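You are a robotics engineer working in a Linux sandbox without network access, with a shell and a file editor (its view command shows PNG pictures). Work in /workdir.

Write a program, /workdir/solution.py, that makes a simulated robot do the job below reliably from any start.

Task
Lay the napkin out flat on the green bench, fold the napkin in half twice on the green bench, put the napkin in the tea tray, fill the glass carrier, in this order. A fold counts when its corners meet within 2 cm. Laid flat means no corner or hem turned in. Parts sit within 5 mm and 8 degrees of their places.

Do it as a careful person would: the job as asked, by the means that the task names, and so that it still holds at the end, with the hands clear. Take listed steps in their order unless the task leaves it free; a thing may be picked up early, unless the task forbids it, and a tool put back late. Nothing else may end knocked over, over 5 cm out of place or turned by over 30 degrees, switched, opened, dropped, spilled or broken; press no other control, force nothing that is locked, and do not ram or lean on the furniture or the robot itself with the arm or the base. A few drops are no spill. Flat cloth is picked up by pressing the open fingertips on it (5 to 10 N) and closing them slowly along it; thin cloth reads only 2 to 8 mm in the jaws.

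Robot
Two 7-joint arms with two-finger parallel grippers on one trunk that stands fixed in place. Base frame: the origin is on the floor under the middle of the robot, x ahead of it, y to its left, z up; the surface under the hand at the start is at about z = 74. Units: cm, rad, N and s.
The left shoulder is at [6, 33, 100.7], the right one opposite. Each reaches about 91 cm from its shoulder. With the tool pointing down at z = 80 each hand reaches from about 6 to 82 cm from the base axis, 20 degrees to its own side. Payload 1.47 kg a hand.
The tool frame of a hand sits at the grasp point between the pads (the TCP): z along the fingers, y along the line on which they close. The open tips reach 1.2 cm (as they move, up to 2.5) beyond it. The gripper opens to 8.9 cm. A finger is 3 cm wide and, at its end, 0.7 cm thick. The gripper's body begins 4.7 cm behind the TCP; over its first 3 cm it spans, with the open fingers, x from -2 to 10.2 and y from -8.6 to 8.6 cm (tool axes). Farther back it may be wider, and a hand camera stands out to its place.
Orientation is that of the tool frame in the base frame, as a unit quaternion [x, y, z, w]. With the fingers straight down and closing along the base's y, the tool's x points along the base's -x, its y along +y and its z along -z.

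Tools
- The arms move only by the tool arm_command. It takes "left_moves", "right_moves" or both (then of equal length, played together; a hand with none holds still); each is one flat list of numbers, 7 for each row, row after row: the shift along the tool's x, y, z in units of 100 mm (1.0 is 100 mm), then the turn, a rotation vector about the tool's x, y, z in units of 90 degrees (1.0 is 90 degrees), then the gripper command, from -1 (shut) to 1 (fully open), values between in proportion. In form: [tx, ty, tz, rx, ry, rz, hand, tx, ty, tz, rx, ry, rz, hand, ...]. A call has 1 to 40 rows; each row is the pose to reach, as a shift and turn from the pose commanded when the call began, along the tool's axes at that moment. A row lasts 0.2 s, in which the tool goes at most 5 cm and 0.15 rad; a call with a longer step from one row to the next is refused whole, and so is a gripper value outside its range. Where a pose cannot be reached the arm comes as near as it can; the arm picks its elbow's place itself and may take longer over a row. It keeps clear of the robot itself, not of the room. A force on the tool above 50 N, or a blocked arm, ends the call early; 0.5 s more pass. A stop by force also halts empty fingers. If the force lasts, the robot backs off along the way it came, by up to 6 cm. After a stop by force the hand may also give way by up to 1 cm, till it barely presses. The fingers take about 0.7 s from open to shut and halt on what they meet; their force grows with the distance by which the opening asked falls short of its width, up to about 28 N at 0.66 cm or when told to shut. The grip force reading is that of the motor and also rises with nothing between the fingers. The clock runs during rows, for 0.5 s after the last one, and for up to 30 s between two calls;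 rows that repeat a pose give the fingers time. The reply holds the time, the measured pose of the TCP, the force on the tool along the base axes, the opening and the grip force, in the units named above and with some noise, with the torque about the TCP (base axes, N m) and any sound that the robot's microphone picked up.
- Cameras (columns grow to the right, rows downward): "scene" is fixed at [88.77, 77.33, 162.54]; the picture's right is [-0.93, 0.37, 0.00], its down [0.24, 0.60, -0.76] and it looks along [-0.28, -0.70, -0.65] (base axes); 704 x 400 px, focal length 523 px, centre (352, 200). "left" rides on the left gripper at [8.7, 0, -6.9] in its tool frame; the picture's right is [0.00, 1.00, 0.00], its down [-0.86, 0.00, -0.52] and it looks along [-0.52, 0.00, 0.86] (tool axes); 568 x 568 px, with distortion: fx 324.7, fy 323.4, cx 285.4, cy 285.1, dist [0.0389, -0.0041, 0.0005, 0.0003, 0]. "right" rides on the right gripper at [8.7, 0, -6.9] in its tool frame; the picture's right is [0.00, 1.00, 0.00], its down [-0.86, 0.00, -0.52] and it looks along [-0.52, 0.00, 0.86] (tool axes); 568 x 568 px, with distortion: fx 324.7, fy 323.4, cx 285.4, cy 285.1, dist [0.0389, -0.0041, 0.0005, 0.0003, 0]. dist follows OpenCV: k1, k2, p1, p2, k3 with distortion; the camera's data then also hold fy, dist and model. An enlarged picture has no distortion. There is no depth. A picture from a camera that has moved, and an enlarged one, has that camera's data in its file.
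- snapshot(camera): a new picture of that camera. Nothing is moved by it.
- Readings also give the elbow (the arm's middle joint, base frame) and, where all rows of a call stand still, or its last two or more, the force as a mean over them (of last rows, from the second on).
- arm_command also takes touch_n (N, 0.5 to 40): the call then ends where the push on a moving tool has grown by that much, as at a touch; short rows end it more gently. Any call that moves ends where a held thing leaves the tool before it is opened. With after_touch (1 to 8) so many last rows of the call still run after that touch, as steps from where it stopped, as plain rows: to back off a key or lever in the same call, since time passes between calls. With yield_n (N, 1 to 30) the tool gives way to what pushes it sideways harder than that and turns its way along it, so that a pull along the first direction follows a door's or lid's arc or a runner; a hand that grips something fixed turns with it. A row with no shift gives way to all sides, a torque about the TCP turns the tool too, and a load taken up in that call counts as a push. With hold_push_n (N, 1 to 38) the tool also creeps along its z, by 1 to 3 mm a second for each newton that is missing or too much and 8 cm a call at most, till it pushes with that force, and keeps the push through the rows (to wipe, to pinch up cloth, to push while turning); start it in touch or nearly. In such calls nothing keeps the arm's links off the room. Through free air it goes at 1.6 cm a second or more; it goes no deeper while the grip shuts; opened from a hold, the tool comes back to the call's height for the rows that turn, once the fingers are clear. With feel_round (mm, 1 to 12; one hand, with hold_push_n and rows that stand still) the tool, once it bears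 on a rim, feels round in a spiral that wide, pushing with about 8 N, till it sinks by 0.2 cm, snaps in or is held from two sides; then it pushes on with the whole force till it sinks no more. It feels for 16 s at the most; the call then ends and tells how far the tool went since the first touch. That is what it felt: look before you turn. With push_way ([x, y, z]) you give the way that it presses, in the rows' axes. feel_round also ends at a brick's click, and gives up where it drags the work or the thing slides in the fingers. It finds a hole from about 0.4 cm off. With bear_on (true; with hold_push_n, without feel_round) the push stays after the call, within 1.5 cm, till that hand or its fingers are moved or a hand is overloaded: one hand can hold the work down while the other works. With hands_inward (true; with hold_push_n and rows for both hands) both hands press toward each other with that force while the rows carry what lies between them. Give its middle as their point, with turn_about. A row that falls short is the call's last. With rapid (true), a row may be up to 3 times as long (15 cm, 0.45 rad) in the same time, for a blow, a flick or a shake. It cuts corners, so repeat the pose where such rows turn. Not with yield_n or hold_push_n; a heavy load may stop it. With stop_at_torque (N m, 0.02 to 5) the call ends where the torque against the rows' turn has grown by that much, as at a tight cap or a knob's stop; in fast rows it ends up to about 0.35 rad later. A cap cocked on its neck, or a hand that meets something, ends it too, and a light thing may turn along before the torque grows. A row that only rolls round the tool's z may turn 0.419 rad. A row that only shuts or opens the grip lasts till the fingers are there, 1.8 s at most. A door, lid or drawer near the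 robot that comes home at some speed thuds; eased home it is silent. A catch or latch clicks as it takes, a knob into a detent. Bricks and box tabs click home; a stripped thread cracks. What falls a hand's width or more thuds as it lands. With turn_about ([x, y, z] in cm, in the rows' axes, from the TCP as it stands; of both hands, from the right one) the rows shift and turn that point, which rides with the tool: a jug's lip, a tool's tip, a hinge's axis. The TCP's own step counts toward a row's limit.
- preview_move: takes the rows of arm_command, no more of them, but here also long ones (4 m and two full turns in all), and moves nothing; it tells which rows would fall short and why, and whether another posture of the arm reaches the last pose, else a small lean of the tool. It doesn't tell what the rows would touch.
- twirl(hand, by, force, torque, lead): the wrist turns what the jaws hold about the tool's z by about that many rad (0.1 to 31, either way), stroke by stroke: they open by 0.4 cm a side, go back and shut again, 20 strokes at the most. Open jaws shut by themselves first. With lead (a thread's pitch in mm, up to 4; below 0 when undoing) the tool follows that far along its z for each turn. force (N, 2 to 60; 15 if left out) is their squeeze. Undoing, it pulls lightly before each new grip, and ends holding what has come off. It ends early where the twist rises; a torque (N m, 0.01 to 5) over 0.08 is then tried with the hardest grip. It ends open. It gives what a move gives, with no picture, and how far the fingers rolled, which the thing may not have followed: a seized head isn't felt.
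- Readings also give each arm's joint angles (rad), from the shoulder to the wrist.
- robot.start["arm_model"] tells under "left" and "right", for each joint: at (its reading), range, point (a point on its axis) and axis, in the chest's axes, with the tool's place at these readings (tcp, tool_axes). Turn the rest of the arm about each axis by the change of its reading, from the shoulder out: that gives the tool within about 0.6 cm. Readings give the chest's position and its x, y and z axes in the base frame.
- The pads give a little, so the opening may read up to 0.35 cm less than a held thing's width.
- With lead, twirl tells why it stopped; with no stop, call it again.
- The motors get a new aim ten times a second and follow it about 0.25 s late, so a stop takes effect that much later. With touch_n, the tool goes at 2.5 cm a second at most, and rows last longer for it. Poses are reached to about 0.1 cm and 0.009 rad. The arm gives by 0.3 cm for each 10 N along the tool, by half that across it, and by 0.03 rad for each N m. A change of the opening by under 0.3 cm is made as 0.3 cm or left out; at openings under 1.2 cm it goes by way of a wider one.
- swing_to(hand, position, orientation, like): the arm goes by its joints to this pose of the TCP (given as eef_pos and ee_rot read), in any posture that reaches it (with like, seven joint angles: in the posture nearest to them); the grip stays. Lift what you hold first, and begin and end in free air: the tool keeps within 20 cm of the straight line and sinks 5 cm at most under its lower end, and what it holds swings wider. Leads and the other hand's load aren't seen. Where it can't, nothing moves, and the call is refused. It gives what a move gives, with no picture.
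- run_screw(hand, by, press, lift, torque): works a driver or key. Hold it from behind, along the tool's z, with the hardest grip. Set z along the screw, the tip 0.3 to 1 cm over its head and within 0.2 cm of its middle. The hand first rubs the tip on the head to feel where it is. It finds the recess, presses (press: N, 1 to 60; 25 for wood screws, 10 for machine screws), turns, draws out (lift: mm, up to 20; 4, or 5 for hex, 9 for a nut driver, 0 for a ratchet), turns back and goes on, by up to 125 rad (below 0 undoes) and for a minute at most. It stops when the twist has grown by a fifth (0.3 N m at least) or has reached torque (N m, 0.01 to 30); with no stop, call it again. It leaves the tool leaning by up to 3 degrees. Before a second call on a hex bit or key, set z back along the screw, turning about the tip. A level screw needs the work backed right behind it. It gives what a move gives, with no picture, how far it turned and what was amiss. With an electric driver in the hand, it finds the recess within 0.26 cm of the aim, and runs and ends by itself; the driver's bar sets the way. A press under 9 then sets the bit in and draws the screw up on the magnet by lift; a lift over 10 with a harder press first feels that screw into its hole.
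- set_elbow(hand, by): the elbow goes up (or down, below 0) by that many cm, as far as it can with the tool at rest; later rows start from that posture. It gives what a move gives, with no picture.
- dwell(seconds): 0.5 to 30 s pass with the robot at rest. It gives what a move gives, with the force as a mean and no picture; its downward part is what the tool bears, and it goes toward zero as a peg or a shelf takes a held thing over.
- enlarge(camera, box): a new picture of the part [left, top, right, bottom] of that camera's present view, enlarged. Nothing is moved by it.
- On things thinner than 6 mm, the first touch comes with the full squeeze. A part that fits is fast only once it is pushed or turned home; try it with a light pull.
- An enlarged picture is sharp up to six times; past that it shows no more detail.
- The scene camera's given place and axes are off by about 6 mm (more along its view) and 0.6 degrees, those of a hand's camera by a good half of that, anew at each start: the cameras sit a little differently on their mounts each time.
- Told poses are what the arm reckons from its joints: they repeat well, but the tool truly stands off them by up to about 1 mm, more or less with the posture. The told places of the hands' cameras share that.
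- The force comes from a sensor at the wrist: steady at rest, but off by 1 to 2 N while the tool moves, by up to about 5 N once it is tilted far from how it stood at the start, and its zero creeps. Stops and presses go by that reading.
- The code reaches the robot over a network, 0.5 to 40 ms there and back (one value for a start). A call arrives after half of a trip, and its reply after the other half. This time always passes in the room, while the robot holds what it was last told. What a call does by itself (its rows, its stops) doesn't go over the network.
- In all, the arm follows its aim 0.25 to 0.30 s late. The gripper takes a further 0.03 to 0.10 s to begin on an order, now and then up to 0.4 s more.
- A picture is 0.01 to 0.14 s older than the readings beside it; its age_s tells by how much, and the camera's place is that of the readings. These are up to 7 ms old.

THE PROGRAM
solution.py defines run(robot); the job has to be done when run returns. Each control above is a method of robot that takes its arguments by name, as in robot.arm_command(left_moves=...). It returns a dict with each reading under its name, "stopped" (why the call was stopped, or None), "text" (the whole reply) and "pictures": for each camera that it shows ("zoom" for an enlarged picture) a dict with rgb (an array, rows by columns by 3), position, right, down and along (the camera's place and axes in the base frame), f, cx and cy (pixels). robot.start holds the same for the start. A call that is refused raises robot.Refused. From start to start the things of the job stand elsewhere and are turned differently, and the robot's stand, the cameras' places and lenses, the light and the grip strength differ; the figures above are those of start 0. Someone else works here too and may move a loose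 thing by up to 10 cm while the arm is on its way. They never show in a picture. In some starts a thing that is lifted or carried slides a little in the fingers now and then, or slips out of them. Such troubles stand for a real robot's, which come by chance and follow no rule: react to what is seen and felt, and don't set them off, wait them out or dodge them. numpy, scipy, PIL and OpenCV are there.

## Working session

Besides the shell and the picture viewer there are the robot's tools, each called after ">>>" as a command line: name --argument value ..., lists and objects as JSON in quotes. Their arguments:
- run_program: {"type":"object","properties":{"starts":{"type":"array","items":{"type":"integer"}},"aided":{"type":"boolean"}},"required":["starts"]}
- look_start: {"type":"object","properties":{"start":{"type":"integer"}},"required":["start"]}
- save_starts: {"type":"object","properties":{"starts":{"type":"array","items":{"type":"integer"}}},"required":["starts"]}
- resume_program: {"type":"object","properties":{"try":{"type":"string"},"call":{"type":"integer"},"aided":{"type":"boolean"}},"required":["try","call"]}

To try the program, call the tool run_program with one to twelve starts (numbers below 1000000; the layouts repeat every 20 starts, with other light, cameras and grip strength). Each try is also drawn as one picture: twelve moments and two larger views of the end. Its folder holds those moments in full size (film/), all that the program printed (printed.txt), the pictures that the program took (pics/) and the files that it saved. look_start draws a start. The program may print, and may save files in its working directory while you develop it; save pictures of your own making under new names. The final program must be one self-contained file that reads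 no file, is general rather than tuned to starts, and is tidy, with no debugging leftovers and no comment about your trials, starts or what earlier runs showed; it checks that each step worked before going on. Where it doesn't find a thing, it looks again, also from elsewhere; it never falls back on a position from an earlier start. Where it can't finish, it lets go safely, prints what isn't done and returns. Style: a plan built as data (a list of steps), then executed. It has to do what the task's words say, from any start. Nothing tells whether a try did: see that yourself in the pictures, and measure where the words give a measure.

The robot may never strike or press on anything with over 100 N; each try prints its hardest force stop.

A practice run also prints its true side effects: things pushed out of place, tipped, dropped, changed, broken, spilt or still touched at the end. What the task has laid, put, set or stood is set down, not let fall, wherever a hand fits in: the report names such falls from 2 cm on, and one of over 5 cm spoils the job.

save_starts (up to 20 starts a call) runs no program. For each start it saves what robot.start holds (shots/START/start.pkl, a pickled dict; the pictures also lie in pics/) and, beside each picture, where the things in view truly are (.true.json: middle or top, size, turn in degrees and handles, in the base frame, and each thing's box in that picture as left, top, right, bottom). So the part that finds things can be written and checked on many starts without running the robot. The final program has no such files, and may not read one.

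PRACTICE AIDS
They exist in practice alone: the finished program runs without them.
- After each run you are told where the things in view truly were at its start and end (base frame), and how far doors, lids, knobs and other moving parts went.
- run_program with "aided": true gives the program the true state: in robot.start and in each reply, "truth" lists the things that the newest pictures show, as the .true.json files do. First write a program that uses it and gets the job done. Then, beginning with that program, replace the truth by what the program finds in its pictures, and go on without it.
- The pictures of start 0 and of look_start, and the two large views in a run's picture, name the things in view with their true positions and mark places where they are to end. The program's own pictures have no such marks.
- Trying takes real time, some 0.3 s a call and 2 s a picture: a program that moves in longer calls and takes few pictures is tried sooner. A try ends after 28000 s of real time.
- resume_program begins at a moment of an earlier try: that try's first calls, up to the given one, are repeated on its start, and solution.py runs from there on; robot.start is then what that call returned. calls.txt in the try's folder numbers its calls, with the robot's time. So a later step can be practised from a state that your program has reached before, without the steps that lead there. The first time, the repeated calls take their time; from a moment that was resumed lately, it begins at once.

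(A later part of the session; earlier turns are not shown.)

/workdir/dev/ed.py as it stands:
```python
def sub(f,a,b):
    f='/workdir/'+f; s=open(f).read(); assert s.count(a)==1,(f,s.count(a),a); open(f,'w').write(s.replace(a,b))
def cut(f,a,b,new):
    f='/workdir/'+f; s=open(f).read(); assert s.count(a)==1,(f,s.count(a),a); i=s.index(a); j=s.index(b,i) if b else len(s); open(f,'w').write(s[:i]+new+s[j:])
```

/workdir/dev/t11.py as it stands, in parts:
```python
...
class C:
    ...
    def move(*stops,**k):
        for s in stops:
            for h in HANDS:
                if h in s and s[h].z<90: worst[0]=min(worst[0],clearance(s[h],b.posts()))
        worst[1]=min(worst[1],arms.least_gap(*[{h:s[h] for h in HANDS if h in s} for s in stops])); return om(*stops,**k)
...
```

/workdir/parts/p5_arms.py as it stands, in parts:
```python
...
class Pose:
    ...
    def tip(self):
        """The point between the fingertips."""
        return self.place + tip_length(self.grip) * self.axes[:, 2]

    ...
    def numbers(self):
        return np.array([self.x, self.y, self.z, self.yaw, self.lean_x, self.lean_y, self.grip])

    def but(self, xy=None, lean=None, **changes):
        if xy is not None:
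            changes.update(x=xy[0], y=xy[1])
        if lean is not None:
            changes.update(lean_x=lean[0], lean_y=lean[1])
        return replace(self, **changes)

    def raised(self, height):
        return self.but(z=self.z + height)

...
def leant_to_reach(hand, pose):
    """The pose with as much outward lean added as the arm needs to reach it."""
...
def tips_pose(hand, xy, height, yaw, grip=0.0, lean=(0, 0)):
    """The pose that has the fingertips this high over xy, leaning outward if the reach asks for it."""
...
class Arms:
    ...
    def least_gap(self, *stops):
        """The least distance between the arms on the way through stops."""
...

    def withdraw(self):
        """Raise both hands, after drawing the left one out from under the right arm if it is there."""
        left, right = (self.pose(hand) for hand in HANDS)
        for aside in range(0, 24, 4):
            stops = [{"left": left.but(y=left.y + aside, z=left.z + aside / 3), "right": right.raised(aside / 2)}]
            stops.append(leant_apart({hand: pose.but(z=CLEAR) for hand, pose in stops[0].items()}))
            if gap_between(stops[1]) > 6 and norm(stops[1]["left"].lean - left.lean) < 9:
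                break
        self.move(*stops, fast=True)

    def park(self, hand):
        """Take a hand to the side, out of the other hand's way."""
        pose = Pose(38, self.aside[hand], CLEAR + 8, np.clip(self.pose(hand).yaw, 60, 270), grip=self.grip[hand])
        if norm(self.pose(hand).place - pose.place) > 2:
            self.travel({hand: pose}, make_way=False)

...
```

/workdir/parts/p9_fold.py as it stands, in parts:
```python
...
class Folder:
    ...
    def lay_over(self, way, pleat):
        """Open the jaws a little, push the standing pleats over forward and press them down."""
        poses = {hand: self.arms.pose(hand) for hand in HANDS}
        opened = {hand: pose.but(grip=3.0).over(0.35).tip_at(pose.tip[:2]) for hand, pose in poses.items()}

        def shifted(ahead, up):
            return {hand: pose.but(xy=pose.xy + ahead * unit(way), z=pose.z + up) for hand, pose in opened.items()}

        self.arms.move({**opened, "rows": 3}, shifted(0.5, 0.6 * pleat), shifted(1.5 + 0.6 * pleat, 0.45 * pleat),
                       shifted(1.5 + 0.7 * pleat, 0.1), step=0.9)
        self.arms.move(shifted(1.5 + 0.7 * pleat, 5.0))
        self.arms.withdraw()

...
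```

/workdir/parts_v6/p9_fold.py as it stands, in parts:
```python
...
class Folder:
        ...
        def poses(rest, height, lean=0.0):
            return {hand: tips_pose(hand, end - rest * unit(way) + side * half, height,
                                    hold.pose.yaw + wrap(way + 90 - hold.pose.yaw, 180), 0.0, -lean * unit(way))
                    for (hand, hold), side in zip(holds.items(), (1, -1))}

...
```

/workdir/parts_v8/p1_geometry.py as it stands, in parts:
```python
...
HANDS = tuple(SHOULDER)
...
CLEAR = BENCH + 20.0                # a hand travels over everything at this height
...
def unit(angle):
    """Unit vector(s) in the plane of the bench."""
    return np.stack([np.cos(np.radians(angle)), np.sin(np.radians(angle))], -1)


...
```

```bash
cd /workdir && cat parts/pa_glasses.py; cat dev/x10.py dev/mock.py dev/t11.py
```

```text
# ---------------------------------------------------------------- filling the carrier
GRIP_HEIGHT = GLASS_RIM - 0.6       # height of the TCP when it holds a standing glass
SEAT = 0.4                          # a glass stands this much higher in the carrier
CARRY = GRIP_HEIGHT + 18.0          # at this height the glass is clear of the carrier's handle


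class Loader:
    """Stands the glasses in the rings of the carrier."""

    def __init__(self, arms, bench):
        self.arms, self.bench = arms, bench
        self.taken = None           # the hand that has a glass, and its pose where it took it

    def grip_pose(self, hand, xy, lean, opening, posts, liked):
        """The cheapest pose round a glass at xy, with its price; it is inf if there is none."""
        best = (np.inf, None)
        for yaw in bearing(hand, xy) + np.arange(30, 331, 6):
            pose = Pose(*xy, GRIP_HEIGHT + abs(lean) / 18, yaw, *(lean * unit(yaw)), opening)
            if within_reach(hand, pose) and within_reach(hand, pose.but(z=pose.z + 6)):
                room = clearance(pose.but(z=pose.z + SEAT), posts)
                price = 3 * max(0.0, 1.2 - room) + abs(yaw - liked) / 200 + norm(xy - SHOULDER[hand][:2]) / 50
                if room > 0.15 and price < best[0]:
                    best = (price, pose)
        return best

    def choose(self):
        """The hand, glass and ring for the next move, and the poses at the glass and at the ring."""
        bench, rings = self.bench, ring_places(self.bench.carrier)
        ring = max(set(range(4)) - bench.filled, key=lambda ring: rings[ring][0])
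        for lean, hand in itertools.product((0, -6, 6, -12, 12, -18, 18, -24, 24), HANDS):
            price, place = self.grip_pose(hand, rings[ring], lean, 6.3, bench.posts(), 180)
            if place is not None:
                price, pick, glass = min(((*self.grip_pose(hand, glass, lean, 7.2, bench.posts(glass), place.yaw),
                                           glass) for glass in bench.glasses), key=lambda entry: entry[0])
                if pick is not None:
                    return hand, glass, ring, pick, place
        raise Failure("no glass and ring are both in reach")

    def load_glass(self):
        hand, glass, ring, pick, place = self.choose()
        trace("glass", hand, glass, ring, pick.numbers, place.numbers)  # DBG
        self.take(hand, glass, pick)
        self.stand(hand, ring, place)

    def make_room(self):
        """Set the carrier or a glass farther off if it leaves the napkin no room to lie flat."""
        bench = self.bench
        for _ in range(4):
            centre, turn = bench.free_spot()
            rooms = [square_distance(places, centre, turn, NAPKIN / 2).min() - FLOOR_RADIUS
                     for places in (ring_places(bench.carrier), *bench.glasses)]
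            trace("rooms", rooms)  # DBG
            if min(rooms) > 0.3:
                return
            if np.argmin(rooms) == 0:
                self.shift_carrier(centre)
            else:
                self.shift_glass(bench.glasses[np.argmin(rooms) - 1])

    def shift_carrier(self, centre):
        """Lift the carrier by its handle, set it down farther from a place and look where it stands."""
        arms, bench, carrier = self.arms, self.bench, self.bench.carrier
        glasses, rings = np.reshape(bench.glasses, (-1, 2)), ring_places(carrier)
        shift = max(8 * unit(np.arange(30, 121, 10)), key=lambda shift: 0.2 * shift[1]
                    + min(11.0, norm(rings[:, None] + shift - glasses).min(initial=11.0)))
        pose = Pose(*carrier[:2], HANDLE_TOP - 0.3, 90 + wrap(carrier[2], 90), grip=6.0)
        if not arms.travel({"left": pose.raised(8)}) or self.lower("left", pose, 4) > 0.4:
            raise Moved("the hand did not get round the carrier's handle")
        pose = pose.but(grip=0.0)
        arms.move({"left": pose})
        trace("   handle", arms.width("left"), shift)  # DBG
        if arms.holds("left"):
            goal = pose.but(xy=pose.xy + shift)
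            arms.move({"left": pose.raised(0.6)}, {"left": goal.raised(0.6)}, {"left": goal.raised(-0.1)},
                      step=0.5, touch_n=8)
        self.release("left")
        seen = find_carrier(bench.view("left", carrier[:2] + shift, 28, [150, 90]), carrier[:2] + shift, 20)
        trace("   carrier", seen)  # DBG
        if seen is None:
            raise Moved("the carrier is not where it was set down")
        bench.note_carrier(seen)

    def shift_glass(self, glass):
        """Stand a glass on the nearest free place beyond the others."""
        arms, bench = self.arms, self.bench
        posts = bench.posts(glass)
        places = [place for shift in itertools.product(range(-12, 13, 3), range(8, 40, 3))
                  if (place := glass + shift)[0] > max(32.0, bench.front + 6)
                  and (norm(posts[:, :2] - place) - posts[:, 2]).min() > 8]
        price, pose = self.grip_pose("left", glass, 0, 7.2, posts, 90)
        if pose is None or not places:
            raise Failure("a glass stands in the napkin's way")
        goal = pose.but(xy=min(places, key=lambda place: norm(place - glass)), z=pose.z - 0.5, grip=0.0)
        self.take("left", glass, pose)
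        if not arms.travel({"left": self.over("left", goal)}) or self.lower("left", goal, 3) > 2.8:
            raise Failure("a glass could not be set aside")
        self.check_grip("left")
        self.release("left")
        bench.glasses.append(goal.xy)

    def over(self, hand, pose):
        return leant_to_reach(hand, pose.but(z=CARRY))

    def lower(self, hand, pose, touch):
        """Go straight down to a pose till something is felt. Returns how far above it the hand stopped."""
        self.arms.move({hand: pose.but(z=pose.z + 6)}, {hand: pose}, step=1.0, touch_n=touch)
        return self.arms.pose(hand).z - pose.z

    def rise(self, hand):
        pose = self.arms.pose(hand)
        self.arms.move({hand: pose.but(z=max(pose.z, GRIP_HEIGHT + 6))}, {hand: self.over(hand, pose)}, step=2.5)

    def take(self, hand, glass, pose):
        """Look at a glass with the hand turned as it will grip it, so that the camera's errors cancel; lift it."""
        arms, bench = self.arms, self.bench
        seen = find_glasses(bench.view(hand, glass, 30, [pose.yaw, 180]), glass, 8)
        trace("   seen", seen)  # DBG
        if not any(norm(place - glass) < 1.2 for place in seen):
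            raise Moved("a glass is no longer where it stood")
        pose = pose.but(xy=min(seen, key=lambda place: norm(place - glass)))
        if not arms.travel({hand: self.over(hand, pose)}) or self.lower(hand, pose, 4) > 0.4:
            raise Failure("the hand did not get round the glass")
        arms.move({hand: pose.but(grip=0.0)})
        self.taken = hand, pose
        trace("   gripped", arms.width(hand), arms.pose(hand).z)  # DBG
        if not 4.7 < arms.width(hand) < 5.9:
            raise Failure("the glass was not gripped")
        bench.glasses = [other for other in bench.glasses if other is not glass]
        self.rise(hand)

    def check_grip(self, hand):
        trace("   carrying", self.arms.width(hand), self.arms.force(hand))  # DBG
        if self.arms.width(hand) < 4.5:
            raise Failure("a glass slipped from the fingers")

    def stand(self, hand, ring, pose):
        """Lower the glass into a ring till it stands on the carrier's floor, and let it go."""
        arms, bench = self.arms, self.bench
        self.check_grip(hand)
        carrier = find_carrier(bench.view(hand, bench.carrier[:2], 35, [pose.yaw, 180]), bench.carrier[:2], 20)
        trace("   carrier", carrier)  # DBG
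        if carrier is None or not bench.note_carrier(carrier):
            raise Moved("the carrier is no longer where it stood")
        pose = pose.but(xy=ring_places(bench.carrier)[ring], z=pose.z + SEAT - 0.6, grip=0.0)
        if not arms.travel({hand: self.over(hand, pose)}):
            raise Failure("the hand did not get over the carrier")
        short = self.lower(hand, pose, 3)
        trace("   lowered", short, arms.force(hand), arms.pose(hand).xy - pose.xy)  # DBG
        self.check_grip(hand)
        if short > 2.8:
            raise Failure("a glass did not go into its ring")
        self.release(hand)
        bench.filled.add(ring)

    def release(self, hand):
        self.arms.move({hand: self.arms.pose(hand).but(grip=6.3), "rows": 3})
        self.taken = None
        self.rise(hand)

    def give_up(self):
        """Stand a glass that is still held back where it came from."""
        if self.taken:
            hand, pose = self.taken
            if self.arms.holds(hand) and self.arms.pose(hand).z > pose.z + 0.5:
                self.rise(hand)
                pose = pose.but(z=pose.z - 0.5, grip=0.0)
                self.arms.travel({hand: self.over(hand, pose)})
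                self.lower(hand, pose, 3)
            self.release(hand)


import os,random
EXP=dict(tries=9,until=560,shift1=0.0,shift2=0.0,hem2=1.0,push2=10,aside3=1.5,skew=0.6)
def run(robot):
    v=int(os.getcwd().split('start')[-1]); robot=Spy(robot); rnd=random.Random(v)
    arms=Arms(robot); bench=Bench(arms); S=Spreader(arms,bench); F=Folder(arms,bench); L=Loader(arms,bench); fails=0
    while fails<8 and DBG['t']<EXP['until']:
        try:
            if not bench.known: bench.survey()
            EXP.update(hem2=rnd.choice([0.8,1.4]),push2=rnd.choice([8,10]),aside3=rnd.choice([1.0,2.5])); trace('EXP',EXP)
            L.make_room(); S.lay_flat(); trace('DONE lay_flat'); trace('FLAT',0,own().tolist())
            F.fold_once(); trace('CHECK',F.check_strip())
            F.fold_again(); trace('CHECK',F.check_square())
            C=own()
            if norm(C[:,None]-C).max()<4:
                F.put_in_tray(); trace('CHECK',F.check_in_tray())
                dump_views('tray',bench.see_both_ways(30,TRAY_FLOOR+0.6),F.way)
            else: dump_views('stack',bench.see_both_ways(32,BENCH+0.6),F.way)
            if DBG['t']>EXP['until']-130: break
        except Failure as e:
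            trace('FAIL',e); fails+=1; L.give_up(); S.fingers.give_up(); S.held={}
            if isinstance(e,Moved): bench.known=False
exec(open('/workdir/solution.py').read())
import pickle,sys,json,glob,copy
sys.path.insert(0,'/workdir/dev'); from vx import loadpic
os.chdir('/workdir/viz')
QUIET=[False]
_tr=trace
def trace(*a):
    if not QUIET[0]: print(*a)
def save(im,tag): pass
def trace_move(arms,goal):
    for h,p in goal.items():
        if not within_reach(h,p): print('      (out of model reach)',h,p.numbers)
    g=gap_between({h:arms.pose(h) for h in HANDS})
    if g<2: print('      (gap)',g,[arms.pose(h).numbers for h in HANDS])
class Mock:
    class Refused(Exception): pass
    def __init__(s,n=4):
        s.start=pickle.load(open(f'/workdir/shots/{n}/start.pkl','rb')); s.r={k:v for k,v in s.start.items() if k!='pictures'}; s.r['text']=''; s.r['stopped']=None; s.pic=None; s.t=0; s.thick=0.2
    def set(s,h,place,axes):
        s.r=copy.deepcopy(s.r); s.r[h+'_eef_pos']=list(place); s.r[h+'_ee_rot']=list(Rotation.from_matrix(axes).as_quat())
        lean=axes[:2,2]/np.sinc(np.arccos(np.clip(-axes[2,2],-1,1))/np.pi)*180/np.pi
        yaw=-heading((Pose(0,0,0,0,*lean).axes.T@axes)[:2,0]); sg=1 if h=='left' else -1
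        s.r[h+'_joint angles']=[0,0,0,2,0,1,sg*np.radians(wrap(yaw-bearing(h,np.array(place[:2]))-180))]
    def arm_command(s,**kw):
        for h in HANDS:
            if h+'_moves' in kw:
                rows=np.reshape(kw[h+'_moves'],(-1,7)); row=rows[3 if 'touch_n' in kw and len(rows)>3 else -1]; ax=Rotation.from_quat(s.r[h+'_ee_rot']).as_matrix()
                d=np.diff(np.vstack([np.zeros(7),rows]),axis=0); lim=3 if kw.get('rapid') else 1
                if norm(d[:,:3]).max()>0.5*lim or norm(d[:,3:6]).max()*np.pi/2>0.15*lim: print('      (too long a row)',norm(d[:,:3]).max(),norm(d[:,3:6]).max()*np.pi/2)
                s.set(h,np.array(s.r[h+'_eef_pos'])+10*ax@row[:3],ax@Rotation.from_rotvec(row[3:6]*np.pi/2).as_matrix())
                s.r[h+'_gripper_width']=max((row[6]+1)/2*OPEN,s.thick); n=len(rows)
        s.t+=0.2*n+0.5; s.r['time_s']=s.t
        return s.r
    def swing_to(s,hand,position,orientation,like): s.set(hand,position,Rotation.from_quat(orientation).as_matrix()); return s.r
    def dwell(s,seconds): return s.r
    def snapshot(s,camera): return {'pictures':{camera:s.pic}}
def setup(n):
    r=Mock(n); arms=Arms(r); b=Bench(arms); T=json.load(open(glob.glob(f'/workdir/shots/{n}/pics/*scene.true.json')[0]))['things']
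    for t in T:
        if t['name']=='tea tray' and 'centre' in t: b.tray=np.array([*t['centre'][:2],wrap(t['yaw'],90)])
        if t['name']=='glass carrier': b.carrier=np.array([*t['centre'][:2],wrap(t['yaw'],90)])
        if t['name']=='chai glass': b.glasses.append(np.array(t['centre'][:2]))
        if t['name']=='napkin': b.napkin=np.array(t['centre'][:2]); b.front=b.napkin[0]-21.7
    if b.tray is None: b.tray=np.array([b.napkin[0],b.napkin[1]-32,0])
    return r,arms,b
exec(open('/workdir/dev/mock.py').read())
import time
trace_gaps=trace_fold=dump_views=lambda *a:None
def trace(*a):
    if 'runway' in a[0] or 'no route' in a[0]: print('   ',*a)
class W:
    rows=(10,10); crossings=100
    def __init__(s,c,t): s.c,s.t=c,t
    def at(s,p): return s.c+np.array(p)@unit(s.t+np.array([0,90]))
class C:
    def __init__(s,mid,turn,size): s.m,s.t,s.s=mid,turn,np.array(size); s.weave=W(mid,turn)
    def frame(s,way): return s.m,s.t,s.s
    def middle_of_side(s,way): return s.m+s.s[0]/2*unit(way)
for n in map(int,sys.argv[1].split(',')) if len(sys.argv)>1 else range(20):
    r,arms,b=setup(n); F=Folder(arms,b); c,t=b.free_spot(); arms.aside['right']=b.tray[1]-4; print(n,c,t); t0=time.time()
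    def look(cl): 
        arms.park('left'); b.view_pose('right',cl.m,36,270) and arms.travel({"right":b.view_pose("right",cl.m,36,270)}); b.see_both_ways=lambda *a:[cl,cl]
    om=arms.move; worst=[9,9]
    def move(*stops,**k):
        for s in stops:
            for h in HANDS:
                if h in s and s[h].z<90: worst[0]=min(worst[0],clearance(s[h],b.posts()))
        worst[1]=min(worst[1],arms.least_gap(*[{h:s[h] for h in HANDS if h in s} for s in stops])); return om(*stops,**k)
    arms.move=move
    try:
        look(C(c,t,(33.5,33.5))); F.fold_once(); print('    worst',np.round(worst,1)); worst[:]=9,9
        look(C(b.napkin,F.way,(17,33.5))); F.fold_again(); print('    worst',np.round(worst,1),arms.pose('left').lean); worst[:]=9,9
        look(C(b.napkin,F.way,(17,17))); F.put_in_tray(); print('    worst',np.round(worst,1),arms.pose('right').lean,'%.0fs'%(time.time()-t0))
    except Failure as e: print('    FAIL',e)
```

```bash
cd /workdir && cp -r parts parts_v9 && cat dev/dbg.py dev/build.py dev/ed.py; python3 dev/build.py dev dev/x10.py; time python3 dev/t11.py 4,6,7,9,14,19,0 2>&1 | cut -c1-220
```

```text
import time as _time, pickle as _pickle
np.set_printoptions(precision=2,suppress=True,linewidth=220)
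_T0=_time.time(); DBG={'n':0,'robot':None,'truth':None,'t':0,'call':0}
def trace(*a):
    import re
    line=' '.join(['%.0f'%DBG['t']]+[str(v) for v in a])
    line=re.sub(r'np.float\d+\(([^)]*)\)',r'\1',line).replace('array(','').replace('])',']').replace("'",'')
    line=re.sub(r'(\d\.\d\d)\d+',r'\1',re.sub(r' +',' ',line)).replace('[ ','[').replace(' ,',',').replace(' ]',']')
    with open('log.txt','a') as f: print(line,file=f)
def truth(name='napkin'):
    return [t for t in DBG['truth'] or [] if t['name']==name]
def own():
    t=truth(); return np.array(t[0]['own_corners']) if t else None
def trace_move(arms,goal):
    r=arms.reading; DBG['t']=r['time_s']
    odd=[l[:200] for l in r['text'].split('\n') if 'short' in l or 'sound' in l]
    with open('moves.txt','a') as f:
        print(DBG['call'],'%.1f'%r['time_s'],'real %.0f'%(_time.time()-_T0),*[f"{h[0]} {arms.pose(h).numbers[:6].round(1)} w{arms.width(h)} F{r[h+'_wrist_force']} J{np.degrees(r[h+'_joint angles']).round().astype(int)}" for h in goal],r['stopped'] or '',*odd,file=f)
    if odd or r['stopped']: trace('   !!',(r['stopped'] or '')[:90],*odd,*[g.numbers for g in goal.values()])
def trace_truth(tag):
    t=truth()
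    if t: trace(tag,'call',DBG['call'],'truth',t[0]['own_corners'],t[0]['lies_open'],t[0]['top_z'])
def save(im,tag):
    DBG['n']+=1; cv2.putText(im,'%d %s t%.0f c%d'%(DBG['n'],tag,DBG['t'],DBG['call']),(4,im.shape[0]-6),0,0.5,(255,255,255),1,cv2.LINE_AA); cv2.imwrite('d%02d_%s.jpg'%(DBG['n'],tag),im)
def trace_cloth(c,tag='top',extra=()):
    save(draw_cloth(c,truth=own(),extra=extra),tag)
    if tag=='top': trace_truth('   seen area %.0f whole %s'%(c.area,c.found and c.whole))
class Spy:
    def __init__(s,robot): s._r=robot; s.Refused=robot.Refused; s.start=robot.start; DBG['truth']=robot.start.get('truth'); DBG['t']=robot.start.get('time_s',0)
    def __getattr__(s,k):
        def call(**kw):
            DBG['call']+=1
            o=getattr(s._r,k)(**kw)
            if o.get('truth'):
                names={t['name'] for t in o['truth']}
                for t in o['truth']:
                    old=[u for u in DBG.setdefault('seen',[]) if u['name']==t['name']]
                    if t['name']!='napkin' and 'centre' in t and not any(norm(np.subtract(u['centre'],t['centre']))<0.7 for u in old):
                        if len(old)>=(4 if 'glass' == t['name'][-5:] else 1) and t['centre'][2]<81: trace('   MOVED',t['name'],t['centre'],t.get('tilt'),'call',DBG['call'])
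                        DBG['seen'].append(t)
                DBG['truth']=o['truth']+[t for t in DBG['truth'] or [] if t['name'] not in names]
            return o
        return call
def trace_gaps(tag):
    C=own()
    if C is None: return
    D=norm(C[:,None]-C)
    trace(tag,'call',DBG['call'],C.tolist(),truth()[0]['lies_open'],truth()[0]['top_z'],'pairs',np.sort(D[np.triu_indices(4,1)])[[0,1,5]])
def trace_fold(tag,c,way):
    trace_gaps(tag); trace('   frame',*c.frame(way),'area %.3f'%(c.area/NAPKIN**2),'mid',[t['centre'] for t in truth()])
    save(draw_cloth(Cloth(Map(c.chart.view,c.centre,20 if tag=='fold1' else 14,c.chart.z,cell=0.08 if tag=='fold1' else 0.056)),tips=[],truth=own()),tag)
def dump_views(tag,cloths,way):
    DBG['v']=DBG.get('v',0)+1
    _pickle.dump(dict(tag=tag,way=way,t=DBG['t'],own=own(),truth=truth(),views=[({**c.chart.view.picture,'rgb':cv2.imencode('.png',c.chart.view.picture['rgb'])[1]},c.chart.view.place,c.chart.view.axes,c.centre,c.chart.z) for c in cloths]),open('views%02d_%s.pkl'%(DBG['v'],tag),'wb'))
import sys,glob,re
# build.py final | build.py dev [extra.py]
src=''.join(open(f).read() for f in sorted(glob.glob('/workdir/parts/p*.py')))
if sys.argv[1]=='final':
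    src='\n'.join(l for l in src.split('\n') if not l.endswith('# DBG')).rstrip()+'\n'
else:
    src+=open('/workdir/dev/draw.py').read()+open('/workdir/dev/dbg.py').read()+''.join(open(f).read() for f in sys.argv[2:])
compile(src,'s','exec'); open('/workdir/solution.py','w').write(src); print(len(src.split('\n')),'lines')
def sub(f,a,b):
    f='/workdir/'+f; s=open(f).read(); assert s.count(a)==1,(f,s.count(a),a); open(f,'w').write(s.replace(a,b))
def cut(f,a,b,new):
    f='/workdir/'+f; s=open(f).read(); assert s.count(a)==1,(f,s.count(a),a); i=s.index(a); j=s.index(b,i) if b else len(s); open(f,'w').write(s[:i]+new+s[j:])
1988 lines
4 [ 48.75 -24.85] 0.0
       runway (np.float64(0.0), array([ 34.75, -24.85])) [ 34.75 -24.85]
    worst [2.6 5.8]
       runway (np.float64(0.0), array([ 42.03, -31.85])) [ 42.03 -31.85]
      (out of model reach) left [ 34.21 -36.47  77.12   0.    28.     0.     3.  ]
      (out of model reach) left [ 34.21 -36.47  82.02   0.    28.     0.     3.  ]
    worst [ 5.  -0.8] [28. -8.]
    worst [2.5 9. ] [ 0. -0.] 1s
6 [ 50.05 -29.55] 0.0
       runway (np.float64(0.0), array([ 36.05, -29.55])) [ 36.05 -29.55]
    worst [2.6 5.8]
       runway (np.float64(0.36055512754639896), array([ 40.33, -34.55])) [ 43.33 -36.55]
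      (out of model reach) left [ 32.48 -39.09  77.17   0.    28.76  -1.85   3.  ]
      (out of model reach) left [ 32.48 -39.09  82.07   0.    28.76  -1.85   3.  ]
    worst [ 6.7 -2.1] [28.76 -5.85]
    worst [2.5 9. ] [-0.  0.] 3s
7 [ 48.75 -27.7 ] 0.0
       runway (np.float64(0.6343012609020258), array([ 40.75, -27.7 ])) [ 34.75 -27.7 ]
    worst [1.3 5.8]
    FAIL there is no room for the second fold
9 [ 48.75 -24.15] 0.0
       runway (np.float64(0.05), array([ 34.75, -23.65])) [ 34.75 -24.15]
    worst [1.8 5.8]
       runway (np.float64(0.0), array([ 42.03, -30.65])) [ 42.03 -30.65]
      (out of model reach) left [ 34.21 -35.27  77.12   0.    28.    -0.     3.  ]
      (out of model reach) left [ 34.21 -35.27  82.02   0.    28.    -0.     3.  ]
    worst [ 3.2 -0.4] [28. -8.]
    worst [2.5 9. ] [-0. -0.] 1s
14 [ 50.25 -27.05] 0.0
       runway (np.float64(0.30000000000000004), array([ 39.25, -27.05])) [ 36.25 -27.05]
    worst [1.  5.8]
       runway (np.float64(1.4701562118716436), array([ 44.03, -32.05])) [ 46.53 -34.05]
      (out of model reach) left [ 36.21 -36.66  77.12   0.    28.     0.     3.  ]
      (out of model reach) left [ 36.21 -36.66  82.02   0.    28.     0.     3.  ]
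    worst [ 5. -2.] [28. -8.]
    worst [2.5 9. ] [ 0. -0.] 3s
19 [ 48.75 -31.7 ] 0.0
       runway (np.float64(0.0), array([ 34.75, -31.7 ])) [ 34.75 -31.7 ]
    worst [3.5 5.8]
       runway (np.float64(2.047213595499955), array([ 40.03, -34.7 ])) [ 42.03 -38.7 ]
      (out of model reach) left [ 32.18 -39.24  77.17   0.    28.75  -1.85   3.  ]
      (out of model reach) left [ 32.18 -39.24  82.07   0.    28.75  -1.85   3.  ]
    worst [ 8.3 -2.2] [28.75 -5.85]
    worst [2.5 9. ] [0. 0.] 4s
0 [ 50.05 -19.4 ] 0.0
       runway (np.float64(0.19999999999999946), array([ 36.05, -18.9 ])) [ 36.05 -19.4 ]
    worst [1.5 5.8]
       runway (np.float64(0.1), array([ 43.33, -26.9 ])) [ 43.33 -25.9 ]
    worst [2.2 1. ] [28. -4.]
    worst [2.5 9. ] [-0.  0.] 1s
real	0m15.856s
user	0m15.973s
sys	0m0.063s
```

```bash
cd /workdir && python3 - <<'E'
exec(open('dev/ed.py').read())
cut('parts/p5_arms.py','    def withdraw(self):','    def park(self, hand):','''    def withdraw(self):
        """Raise both hands, after drawing the left one out from under the right arm if it is there."""
        left, right = (self.pose(hand) for hand in HANDS)

        def stops(aside):
            drawn = {"left": left.but(y=left.y + aside, z=left.z + aside / 4), "right": right.raised(aside / 2)}
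            return drawn, {hand: leant_to_reach(hand, pose.but(z=CLEAR)) for hand, pose in drawn.items()}

        self.move(*max(map(stops, (0, 8, 16, 24)), key=lambda way: min(4.0, self.least_gap(*way))), step=4.0)

''')
cut('parts/p9_fold.py','        poses = {hand: self.arms.pose(hand) for hand in HANDS}\n        opened','        self.arms.move({**opened','''        poses = {hand: self.arms.pose(hand) for hand in HANDS}

        def shifted(ahead, up):
            return {hand: tips_pose(hand, pose.tip[:2] + ahead * unit(way), 0.35 + up, pose.yaw, 3.0, pose.lean)
                    for hand, pose in poses.items()}

''')
sub('parts/p9_fold.py','{**opened, "rows": 3}, shifted(0.5','{**shifted(0, 0), "rows": 3}, shifted(0.5')
sub('dev/t11.py','''worst[1]=min(worst[1],arms.least_gap(*[{h:s[h] for h in HANDS if h in s} for s in stops])); return''','''g=arms.least_gap(*[{h:s[h] for h in HANDS if h in s} for s in stops]); worst[1]=min(worst[1],g)
        if g<3: print('      gap %.1f'%g,sys._getframe(1).f_code.co_name,[[s[h].numbers[:6].round() for h in HANDS if h in s] for s in stops])
        return''')
E
python3 dev/build.py dev dev/x10.py; time python3 dev/t11.py 4,6,7,9,14,19,0 2>&1 | cut -c1-320
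```

```text
1988 lines
4 [ 48.75 -24.85] 0.0
       runway (np.float64(0.0), array([ 34.75, -24.85])) [ 34.75 -24.85]
    worst [2.6 5.8]
       runway (np.float64(0.0), array([ 42.03, -31.85])) [ 42.03 -31.85]
      gap -0.8 carry [[array([ 34., -25.,  92.,   0.,  28.,   0.]), array([ 49., -25.,  92., 180.,   0.,   0.])], [array([34., -9., 92.,  0., 28.,  0.]), array([ 49.,  -9.,  92., 180.,   0.,   0.])]]
      gap 2.7 carry [[array([ 34., -10.,  90.,   0.,  28.,   0.]), array([ 49., -10.,  90., 180.,   0.,   0.])], [array([ 34., -20.,  87.,   0.,  28.,   0.]), array([ 49., -20.,  87., 180.,   0.,   0.])], [array([ 34., -32.,  77.,   0.,  28.,   0.]), array([ 49., -32.,  77., 180.,   0.,   0.])]]
    worst [ 5.  -0.8] [30.34 -5.53]
    worst [2.5 9. ] [0. 0.] 2s
6 [ 50.05 -29.55] 0.0
       runway (np.float64(0.0), array([ 36.05, -29.55])) [ 36.05 -29.55]
    worst [2.6 5.8]
       runway (np.float64(0.36055512754639896), array([ 40.33, -34.55])) [ 43.33 -36.55]
      gap 2.5 travel [[array([ 36., -30.,  94.,   0.,  28., -20.]), array([ 50., -30.,  94., 180.,   0.,  20.])], [array([ 36., -30.,  94.,   0.,  28., -20.]), array([ 50., -30.,  94., 180.,   0.,  20.])], [array([ 36., -30.,  81.,   0.,  28.,   0.]), array([ 50., -30.,  81., 180.,  -0.,   0.])]]
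      gap -2.1 carry [[array([ 35., -30.,  92.,   0.,  28.,   0.]), array([ 50., -30.,  92., 180.,   0.,   0.])], [array([ 32., -12.,  92.,   0.,  28.,   0.]), array([ 47., -12.,  92., 180.,   0.,   0.])]]
      gap 2.2 carry [[array([ 32., -13.,  90.,   0.,  28.,   0.]), array([ 47., -13.,  90., 180.,   0.,   0.])], [array([ 32., -23.,  87.,   0.,  28.,   0.]), array([ 47., -23.,  87., 180.,   0.,   0.])], [array([ 32., -34.,  77.,   0.,  29.,  -2.]), array([ 47., -35.,  77., 180.,   0.,   0.])]]
    worst [ 6.7 -2.1] [ 32.34 -11.19]
    worst [2.5 9. ] [ 0. -0.] 3s
7 [ 48.75 -27.7 ] 0.0
       runway (np.float64(0.6343012609020258), array([ 40.75, -27.7 ])) [ 34.75 -27.7 ]
    worst [1.3 5.8]
    FAIL there is no room for the second fold
9 [ 48.75 -24.15] 0.0
       runway (np.float64(0.05), array([ 34.75, -23.65])) [ 34.75 -24.15]
    worst [1.8 5.8]
       runway (np.float64(0.0), array([ 42.03, -30.65])) [ 42.03 -30.65]
      gap -0.4 carry [[array([ 34., -24.,  92.,   0.,  28.,   0.]), array([ 49., -24.,  92., 180.,   0.,   0.])], [array([34., -8., 92.,  0., 28.,  0.]), array([ 49.,  -8.,  92., 180.,   0.,   0.])]]
      gap 3.0 carry [[array([34., -9., 90.,  0., 28.,  0.]), array([ 49.,  -9.,  90., 180.,   0.,   0.])], [array([ 34., -19.,  87.,   0.,  28.,   0.]), array([ 49., -19.,  87., 180.,   0.,   0.])], [array([ 34., -31.,  77.,   0.,  28.,   0.]), array([ 49., -31.,  77., 180.,   0.,   0.])]]
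    worst [ 3.5 -0.4] [29.58 -3.67]
    worst [2.5 9. ] [0. 0.] 1s
14 [ 50.25 -27.05] 0.0
       runway (np.float64(0.30000000000000004), array([ 39.25, -27.05])) [ 36.25 -27.05]
    worst [1.  5.8]
       runway (np.float64(1.4701562118716436), array([ 44.03, -32.05])) [ 46.53 -34.05]
      gap 2.4 travel [[array([ 39., -27.,  94.,   0.,  28., -20.]), array([ 53., -27.,  94., 180.,   0.,  20.])], [array([ 39., -27.,  94.,   0.,  28., -20.]), array([ 53., -27.,  94., 180.,   0.,  20.])], [array([ 39., -27.,  81.,   0.,  28.,   0.]), array([ 53., -27.,  81., 180.,  -0.,   0.])]]
      gap 2.8 touch_down [[array([ 39., -27.,  77.,   0.,  28.,   0.]), array([ 53., -27.,  77., 180.,  -0.,   0.])], [array([ 39., -27.,  76.,   0.,  28.,   0.]), array([ 53., -27.,  75., 180.,  -0.,   0.])]]
      gap -2.0 carry [[array([ 39., -27.,  92.,   0.,  28.,   0.]), array([ 53., -27.,  92., 180.,   0.,   0.])], [array([36., -9., 92.,  0., 28.,  0.]), array([ 51.,  -9.,  92., 180.,   0.,   0.])]]
      gap 2.2 carry [[array([ 36., -10.,  90.,   0.,  28.,   0.]), array([ 51., -10.,  90., 180.,   0.,   0.])], [array([ 36., -20.,  87.,   0.,  28.,   0.]), array([ 51., -20.,  87., 180.,   0.,   0.])], [array([ 36., -32.,  77.,   0.,  28.,   0.]), array([ 51., -32.,  77., 180.,   0.,   0.])]]
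    worst [ 5. -2.] [31.29 -7.29]
    worst [2.5 9. ] [ 0. -0.] 4s
19 [ 48.75 -31.7 ] 0.0
       runway (np.float64(0.0), array([ 34.75, -31.7 ])) [ 34.75 -31.7 ]
    worst [3.5 5.8]
       runway (np.float64(2.047213595499955), array([ 40.03, -34.7 ])) [ 42.03 -38.7 ]
      gap 2.6 travel [[array([ 35., -32.,  94.,   0.,  28., -24.]), array([ 49., -32.,  94., 180.,   0.,  24.])], [array([ 35., -32.,  94.,   0.,  28., -24.]), array([ 49., -32.,  94., 180.,   0.,  24.])], [array([ 35., -32.,  81.,   0.,  28.,   0.]), array([ 49., -32.,  81., 180.,  -0.,   0.])]]
      gap -2.2 carry [[array([ 34., -32.,  92.,   0.,  28.,   0.]), array([ 49., -32.,  92., 180.,   0.,   0.])], [array([ 32., -12.,  92.,   0.,  28.,   0.]), array([ 47., -12.,  92., 180.,   0.,   0.])]]
      gap 2.2 carry [[array([ 32., -13.,  90.,   0.,  28.,   0.]), array([ 47., -13.,  90., 180.,   0.,   0.])], [array([ 32., -23.,  87.,   0.,  28.,   0.]), array([ 47., -23.,  87., 180.,   0.,   0.])], [array([ 32., -35.,  77.,   0.,  29.,  -2.]), array([ 47., -35.,  77., 180.,   0.,   0.])]]
    worst [ 8.3 -2.2] [ 32.29 -11.21]
    worst [2.5 9. ] [0. 0.] 4s
0 [ 50.05 -19.4 ] 0.0
       runway (np.float64(0.19999999999999946), array([ 36.05, -18.9 ])) [ 36.05 -19.4 ]
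    worst [1.5 5.8]
       runway (np.float64(0.1), array([ 43.33, -26.9 ])) [ 43.33 -25.9 ]
      gap 1.0 carry [[array([ 35., -19.,  92.,   0.,  28.,   0.]), array([ 50., -19.,  92., 180.,   0.,   0.])], [array([35., -4., 92.,  0., 28.,  0.]), array([ 50.,  -4.,  92., 180.,   0.,   0.])]]
      gap 2.7 lay_over [[array([ 36., -32.,  82.,   0.,  28.,   0.]), array([ 50., -32.,  82., 180.,   0.,  -0.])]]
    worst [2.2 1. ] [28.  0.]
    worst [2.5 9. ] [ 0. -0.] 1s
real	0m17.536s
user	0m17.649s
sys	0m0.058s
```

```bash
cd /workdir && grep -h "other arm" runs/*/moves.txt | wc -l; grep "other arm" runs/0[2-5]*/moves.txt | cut -c1-420 | tail -14; grep -h "^[0-9]* [0-9.]* real" runs/037_start69/moves.txt | cut -c1-260 | head -30
```

```text
228
runs/027_start62/moves.txt:62 112.8 real 468 l [ 42.8 -12.6  98.7 193.3  -0.   -4.6] w4.69 F[-0.4, -0.1, -0.2] J[ 62  20 -15  90   9  68  59]  left hand out of reach, approached as far as the arm can: row 6 (row 6: the arm would meet the other arm; short by 0.6 cm and 0.07 rad)
runs/027_start62/moves.txt:63 114.1 real 474 l [ 42.8 -12.6  98.7 193.8  -0.   -4.6] w3.16 F[-0.3, 0.0, 0.1] J[ 62  20 -15  90   9  68  59]  left hand out of reach, approached as far as the arm can: row 1 (row 1: the arm would meet the other arm; short by 1.8 cm and 0.227 rad)
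runs/028_start66/moves.txt:168 298.0 real 1036 l [ 37.8 -42.1  90.6   9.7  40.2 -25.7] w3.0 F[-0.7, 0.0, 0.1] J[ 65  56  14  59 -65  42 -60]  left hand out of reach, approached as far as the arm can: row 2 (row 2: the arm would meet the other arm; short by 3.4 cm and 0.017 rad)
runs/028_start66/moves.txt:169 298.8 real 1037 l [ 37.8 -42.   90.5   9.7  40.2 -25.7] w3.0 F[-0.4, 0.4, -0.2] J[ 65  56  14  59 -65  41 -60]  left hand out of reach, approached as far as the arm can: row 1 (row 1: the arm would meet the other arm; short by 8.8 cm and 0.14 rad)
runs/028_start66/moves.txt:170 299.5 real 1038 l [ 37.8 -42.1  90.5   9.7  40.2 -25.7] w3.0 F[-0.4, 0.6, 0.1] J[ 65  56  14  59 -65  41 -60]  left hand out of reach, approached as far as the arm can: row 1 (row 1: the arm would meet the other arm; short by 3.5 cm and 0.0 rad)
runs/028_start66/moves.txt:171 300.2 real 1040 l [ 37.8 -42.1  90.5   9.7  40.2 -25.7] w3.0 F[-0.4, 0.5, 0.0] J[ 65  56  14  59 -65  41 -60]  left hand out of reach, approached as far as the arm can: row 1 (row 1: the arm would meet the other arm; short by 8.8 cm and 0.14 rad)
runs/028_start66/moves.txt:263 472.3 real 1581 l [ 38.2 -42.8  93.7  10.   41.1 -27.6] w3.0 F[0.2, 0.3, -0.1] J[ 64  56  16  56 -66  43 -61]  left hand out of reach, approached as far as the arm can: row 2 (row 2: the arm would meet the other arm; short by 0.3 cm and 0.0 rad)
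runs/028_start66/moves.txt:264 473.0 real 1582 l [ 38.2 -42.3  93.7  10.6  41.1 -27.2] w3.0 F[-0.3, 0.5, 0.4] J[ 63  55  16  58 -66  43 -60]  left hand out of reach, approached as far as the arm can: row 1 (row 1: the arm would meet the other arm; short by 8.4 cm and 0.122 rad)
runs/028_start66/moves.txt:265 473.8 real 1583 l [ 38.2 -42.4  93.7  10.6  41.1 -27.2] w3.0 F[-0.3, 0.4, 0.2] J[ 63  55  16  58 -66  43 -60]  left hand out of reach, approached as far as the arm can: row 1 (row 1: the arm would meet the other arm; short by 8.8 cm and 0.14 rad)
runs/028_start77/moves.txt:117 228.9 real 858 l [ 43.8 -24.4  89.  -10.   25.7  -8.5] w2.97 F[-0.4, 0.0, -0.7] J[  48   35   16   89  -41   43 -103]  left hand out of reach, approached as far as the arm can: row 2 (row 2: the arm would meet the other arm; short by 4.9 cm and 0.0 rad)
runs/046_start69/moves.txt:2 213.5 real 36 l [ 34.8 -31.9  92.5   0.4  27.7   0.3] w2.97 F[0.8, -0.4, -0.4] J[ 59  50  29  59 -51  75 -88]  left hand out of reach, approached as far as the arm can: row 2 (row 2: the arm would meet the other arm; short by 1.5 cm and 0.0 rad)
runs/046_start69/moves.txt:3 214.2 real 38 l [ 34.8 -31.9  92.6   0.4  27.8   0.3] w2.97 F[0.9, 0.1, 0.0] J[ 59  50  29  59 -51  75 -88]  left hand out of reach, approached as far as the arm can: row 1 (row 1: the arm would meet the other arm; short by 8.6 cm and 0.14 rad)
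runs/046_start69/moves.txt:4 215.0 real 38 l [ 34.8 -31.9  92.6   0.4  27.8   0.3] w2.97 F[0.9, 0.1, 0.0] J[ 59  50  29  59 -51  75 -88]  left hand out of reach, approached as far as the arm can: row 1 (row 1: the arm would meet the other arm; short by 1.4 cm and 0.0 rad)
runs/046_start69/moves.txt:5 215.7 real 40 l [ 34.8 -31.9  92.6   0.4  27.8   0.3] w2.97 F[0.9, 0.0, -0.1] J[ 59  50  29  59 -51  75 -88]  left hand out of reach, approached as far as the arm can: row 1 (row 1: the arm would meet the other arm; short by 8.6 cm and 0.14 rad)
1 177.5 real 6 l [ 35.2 -24.4  81.1   0.   28.2  -0.3] w8.88 F[0.8, 0.0, 0.2] J[ 49  42  27  92 -58  54 -74] r [ 49.  -24.4  80.7 180.    0.2  -0.2] w8.88 F[0.0, 0.1, 0.2] J[ 13   9  -1 135   0  35  11] 
2 178.8 real 11 l [ 35.3 -24.4  75.9  -0.1  27.9   0.1] w8.88 F[0.8, 0.4, 2.5] J[ 51  48  25  90 -61  51 -71] r [ 49.  -24.4  75.5 180.   -0.3  -0.2] w8.88 F[0.0, -0.1, 0.3] J[ 12  17  -1 135   0  28  11] 
3 196.2 real 84 l [ 35.2 -24.7  77.1  -0.1  28.3  -0.3] w1.56 F[2.3, 0.2, 12.3] J[ 51  47  25  90 -61  52 -71] r [ 49.4 -24.3  76.6 179.9   0.3   0.3] w1.41 F[0.7, 0.3, 12.0] J[ 12  16  -1 135   1  29  10] 
4 201.9 real 119 l [ 35.2 -24.6  77.   -0.1  27.9   0.1] w0.36 F[1.7, 0.7, 6.3] J[ 51  47  25  90 -61  52 -72] r [ 49.1 -24.3  76.7 179.8   0.1   0.1] w0.39 F[0.0, 0.7, 4.3] J[ 12  16  -1 135   1  29  11] 
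5 205.2 real 143 l [34.6 -8.8 91.7 -0.2 28.2 -4. ] w0.27 F[2.1, 0.0, -0.3] J[ 28   2  34 130 -41  38 -88] r [ 48.8  -9.   91.6 180.2  -0.5  -0. ] w0.39 F[-0.8, -0.1, 0.0] J[ 21   7   8 117  -1  56  30] 
8 210.3 real 175 l [ 34.9 -32.2  77.9   0.4  27.9  -0. ] w0.27 F[1.9, 1.4, 7.1] J[ 58  60  26  65 -58  62 -79] r [ 48.9 -32.   77.2 179.8   0.1   0.1] w0.45 F[-0.3, -0.1, 1.5] J[  4  13  -3 138   2  29   0] 
10 213.4 real 192 l [ 34.9 -36.7  77.1   0.5  28.    0.2] w3.0 F[0.5, 0.7, 7.2] J[ 68  77  25  34 -55  71 -88] r [ 48.9 -36.6  77.  179.7   0.    0.1] w3.03 F[0.3, 0.0, 0.1] J[  0  14  -5 137   3  29  -6] 
11 215.1 real 196 l [ 35.  -36.7  82.6  -0.1  27.7  -0.3] w2.97 F[0.8, -0.3, 0.0] J[ 67  72  25  34 -53  74 -91] r [ 48.9 -36.6  82.9 179.8   0.   -0. ] w3.03 F[0.2, 0.2, 0.0] J[  1   5  -6 136   1  39  -5] 
12 216.2 real 198 l [ 35.  -36.7  93.9  -0.1  32.3 -11.1] w2.97 F[0.9, 0.0, 0.2] J[ 60  50  26  60 -56  63 -83] 
13 218.6 real 200 l [ 37.8  35.9 101.7  60.1   0.1  -0.6] w2.97 F[0.3, -0.4, 1.0] J[   4  -32   -8  137   -4   74 -122] 
14 219.5 real 202 r [ 48.8 -36.6  94.  179.8   0.2  -0. ] w3.03 F[0.1, -0.1, -0.4] J[  1  -6  -5 128  -1  58  -4] 
15 220.6 real 203 r [ 35.9 -27.   95.1 180.2  16.2   0. ] w8.85 F[0.0, 0.0, 0.3] J[  7 -47   6 162   1  48  11] 
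```

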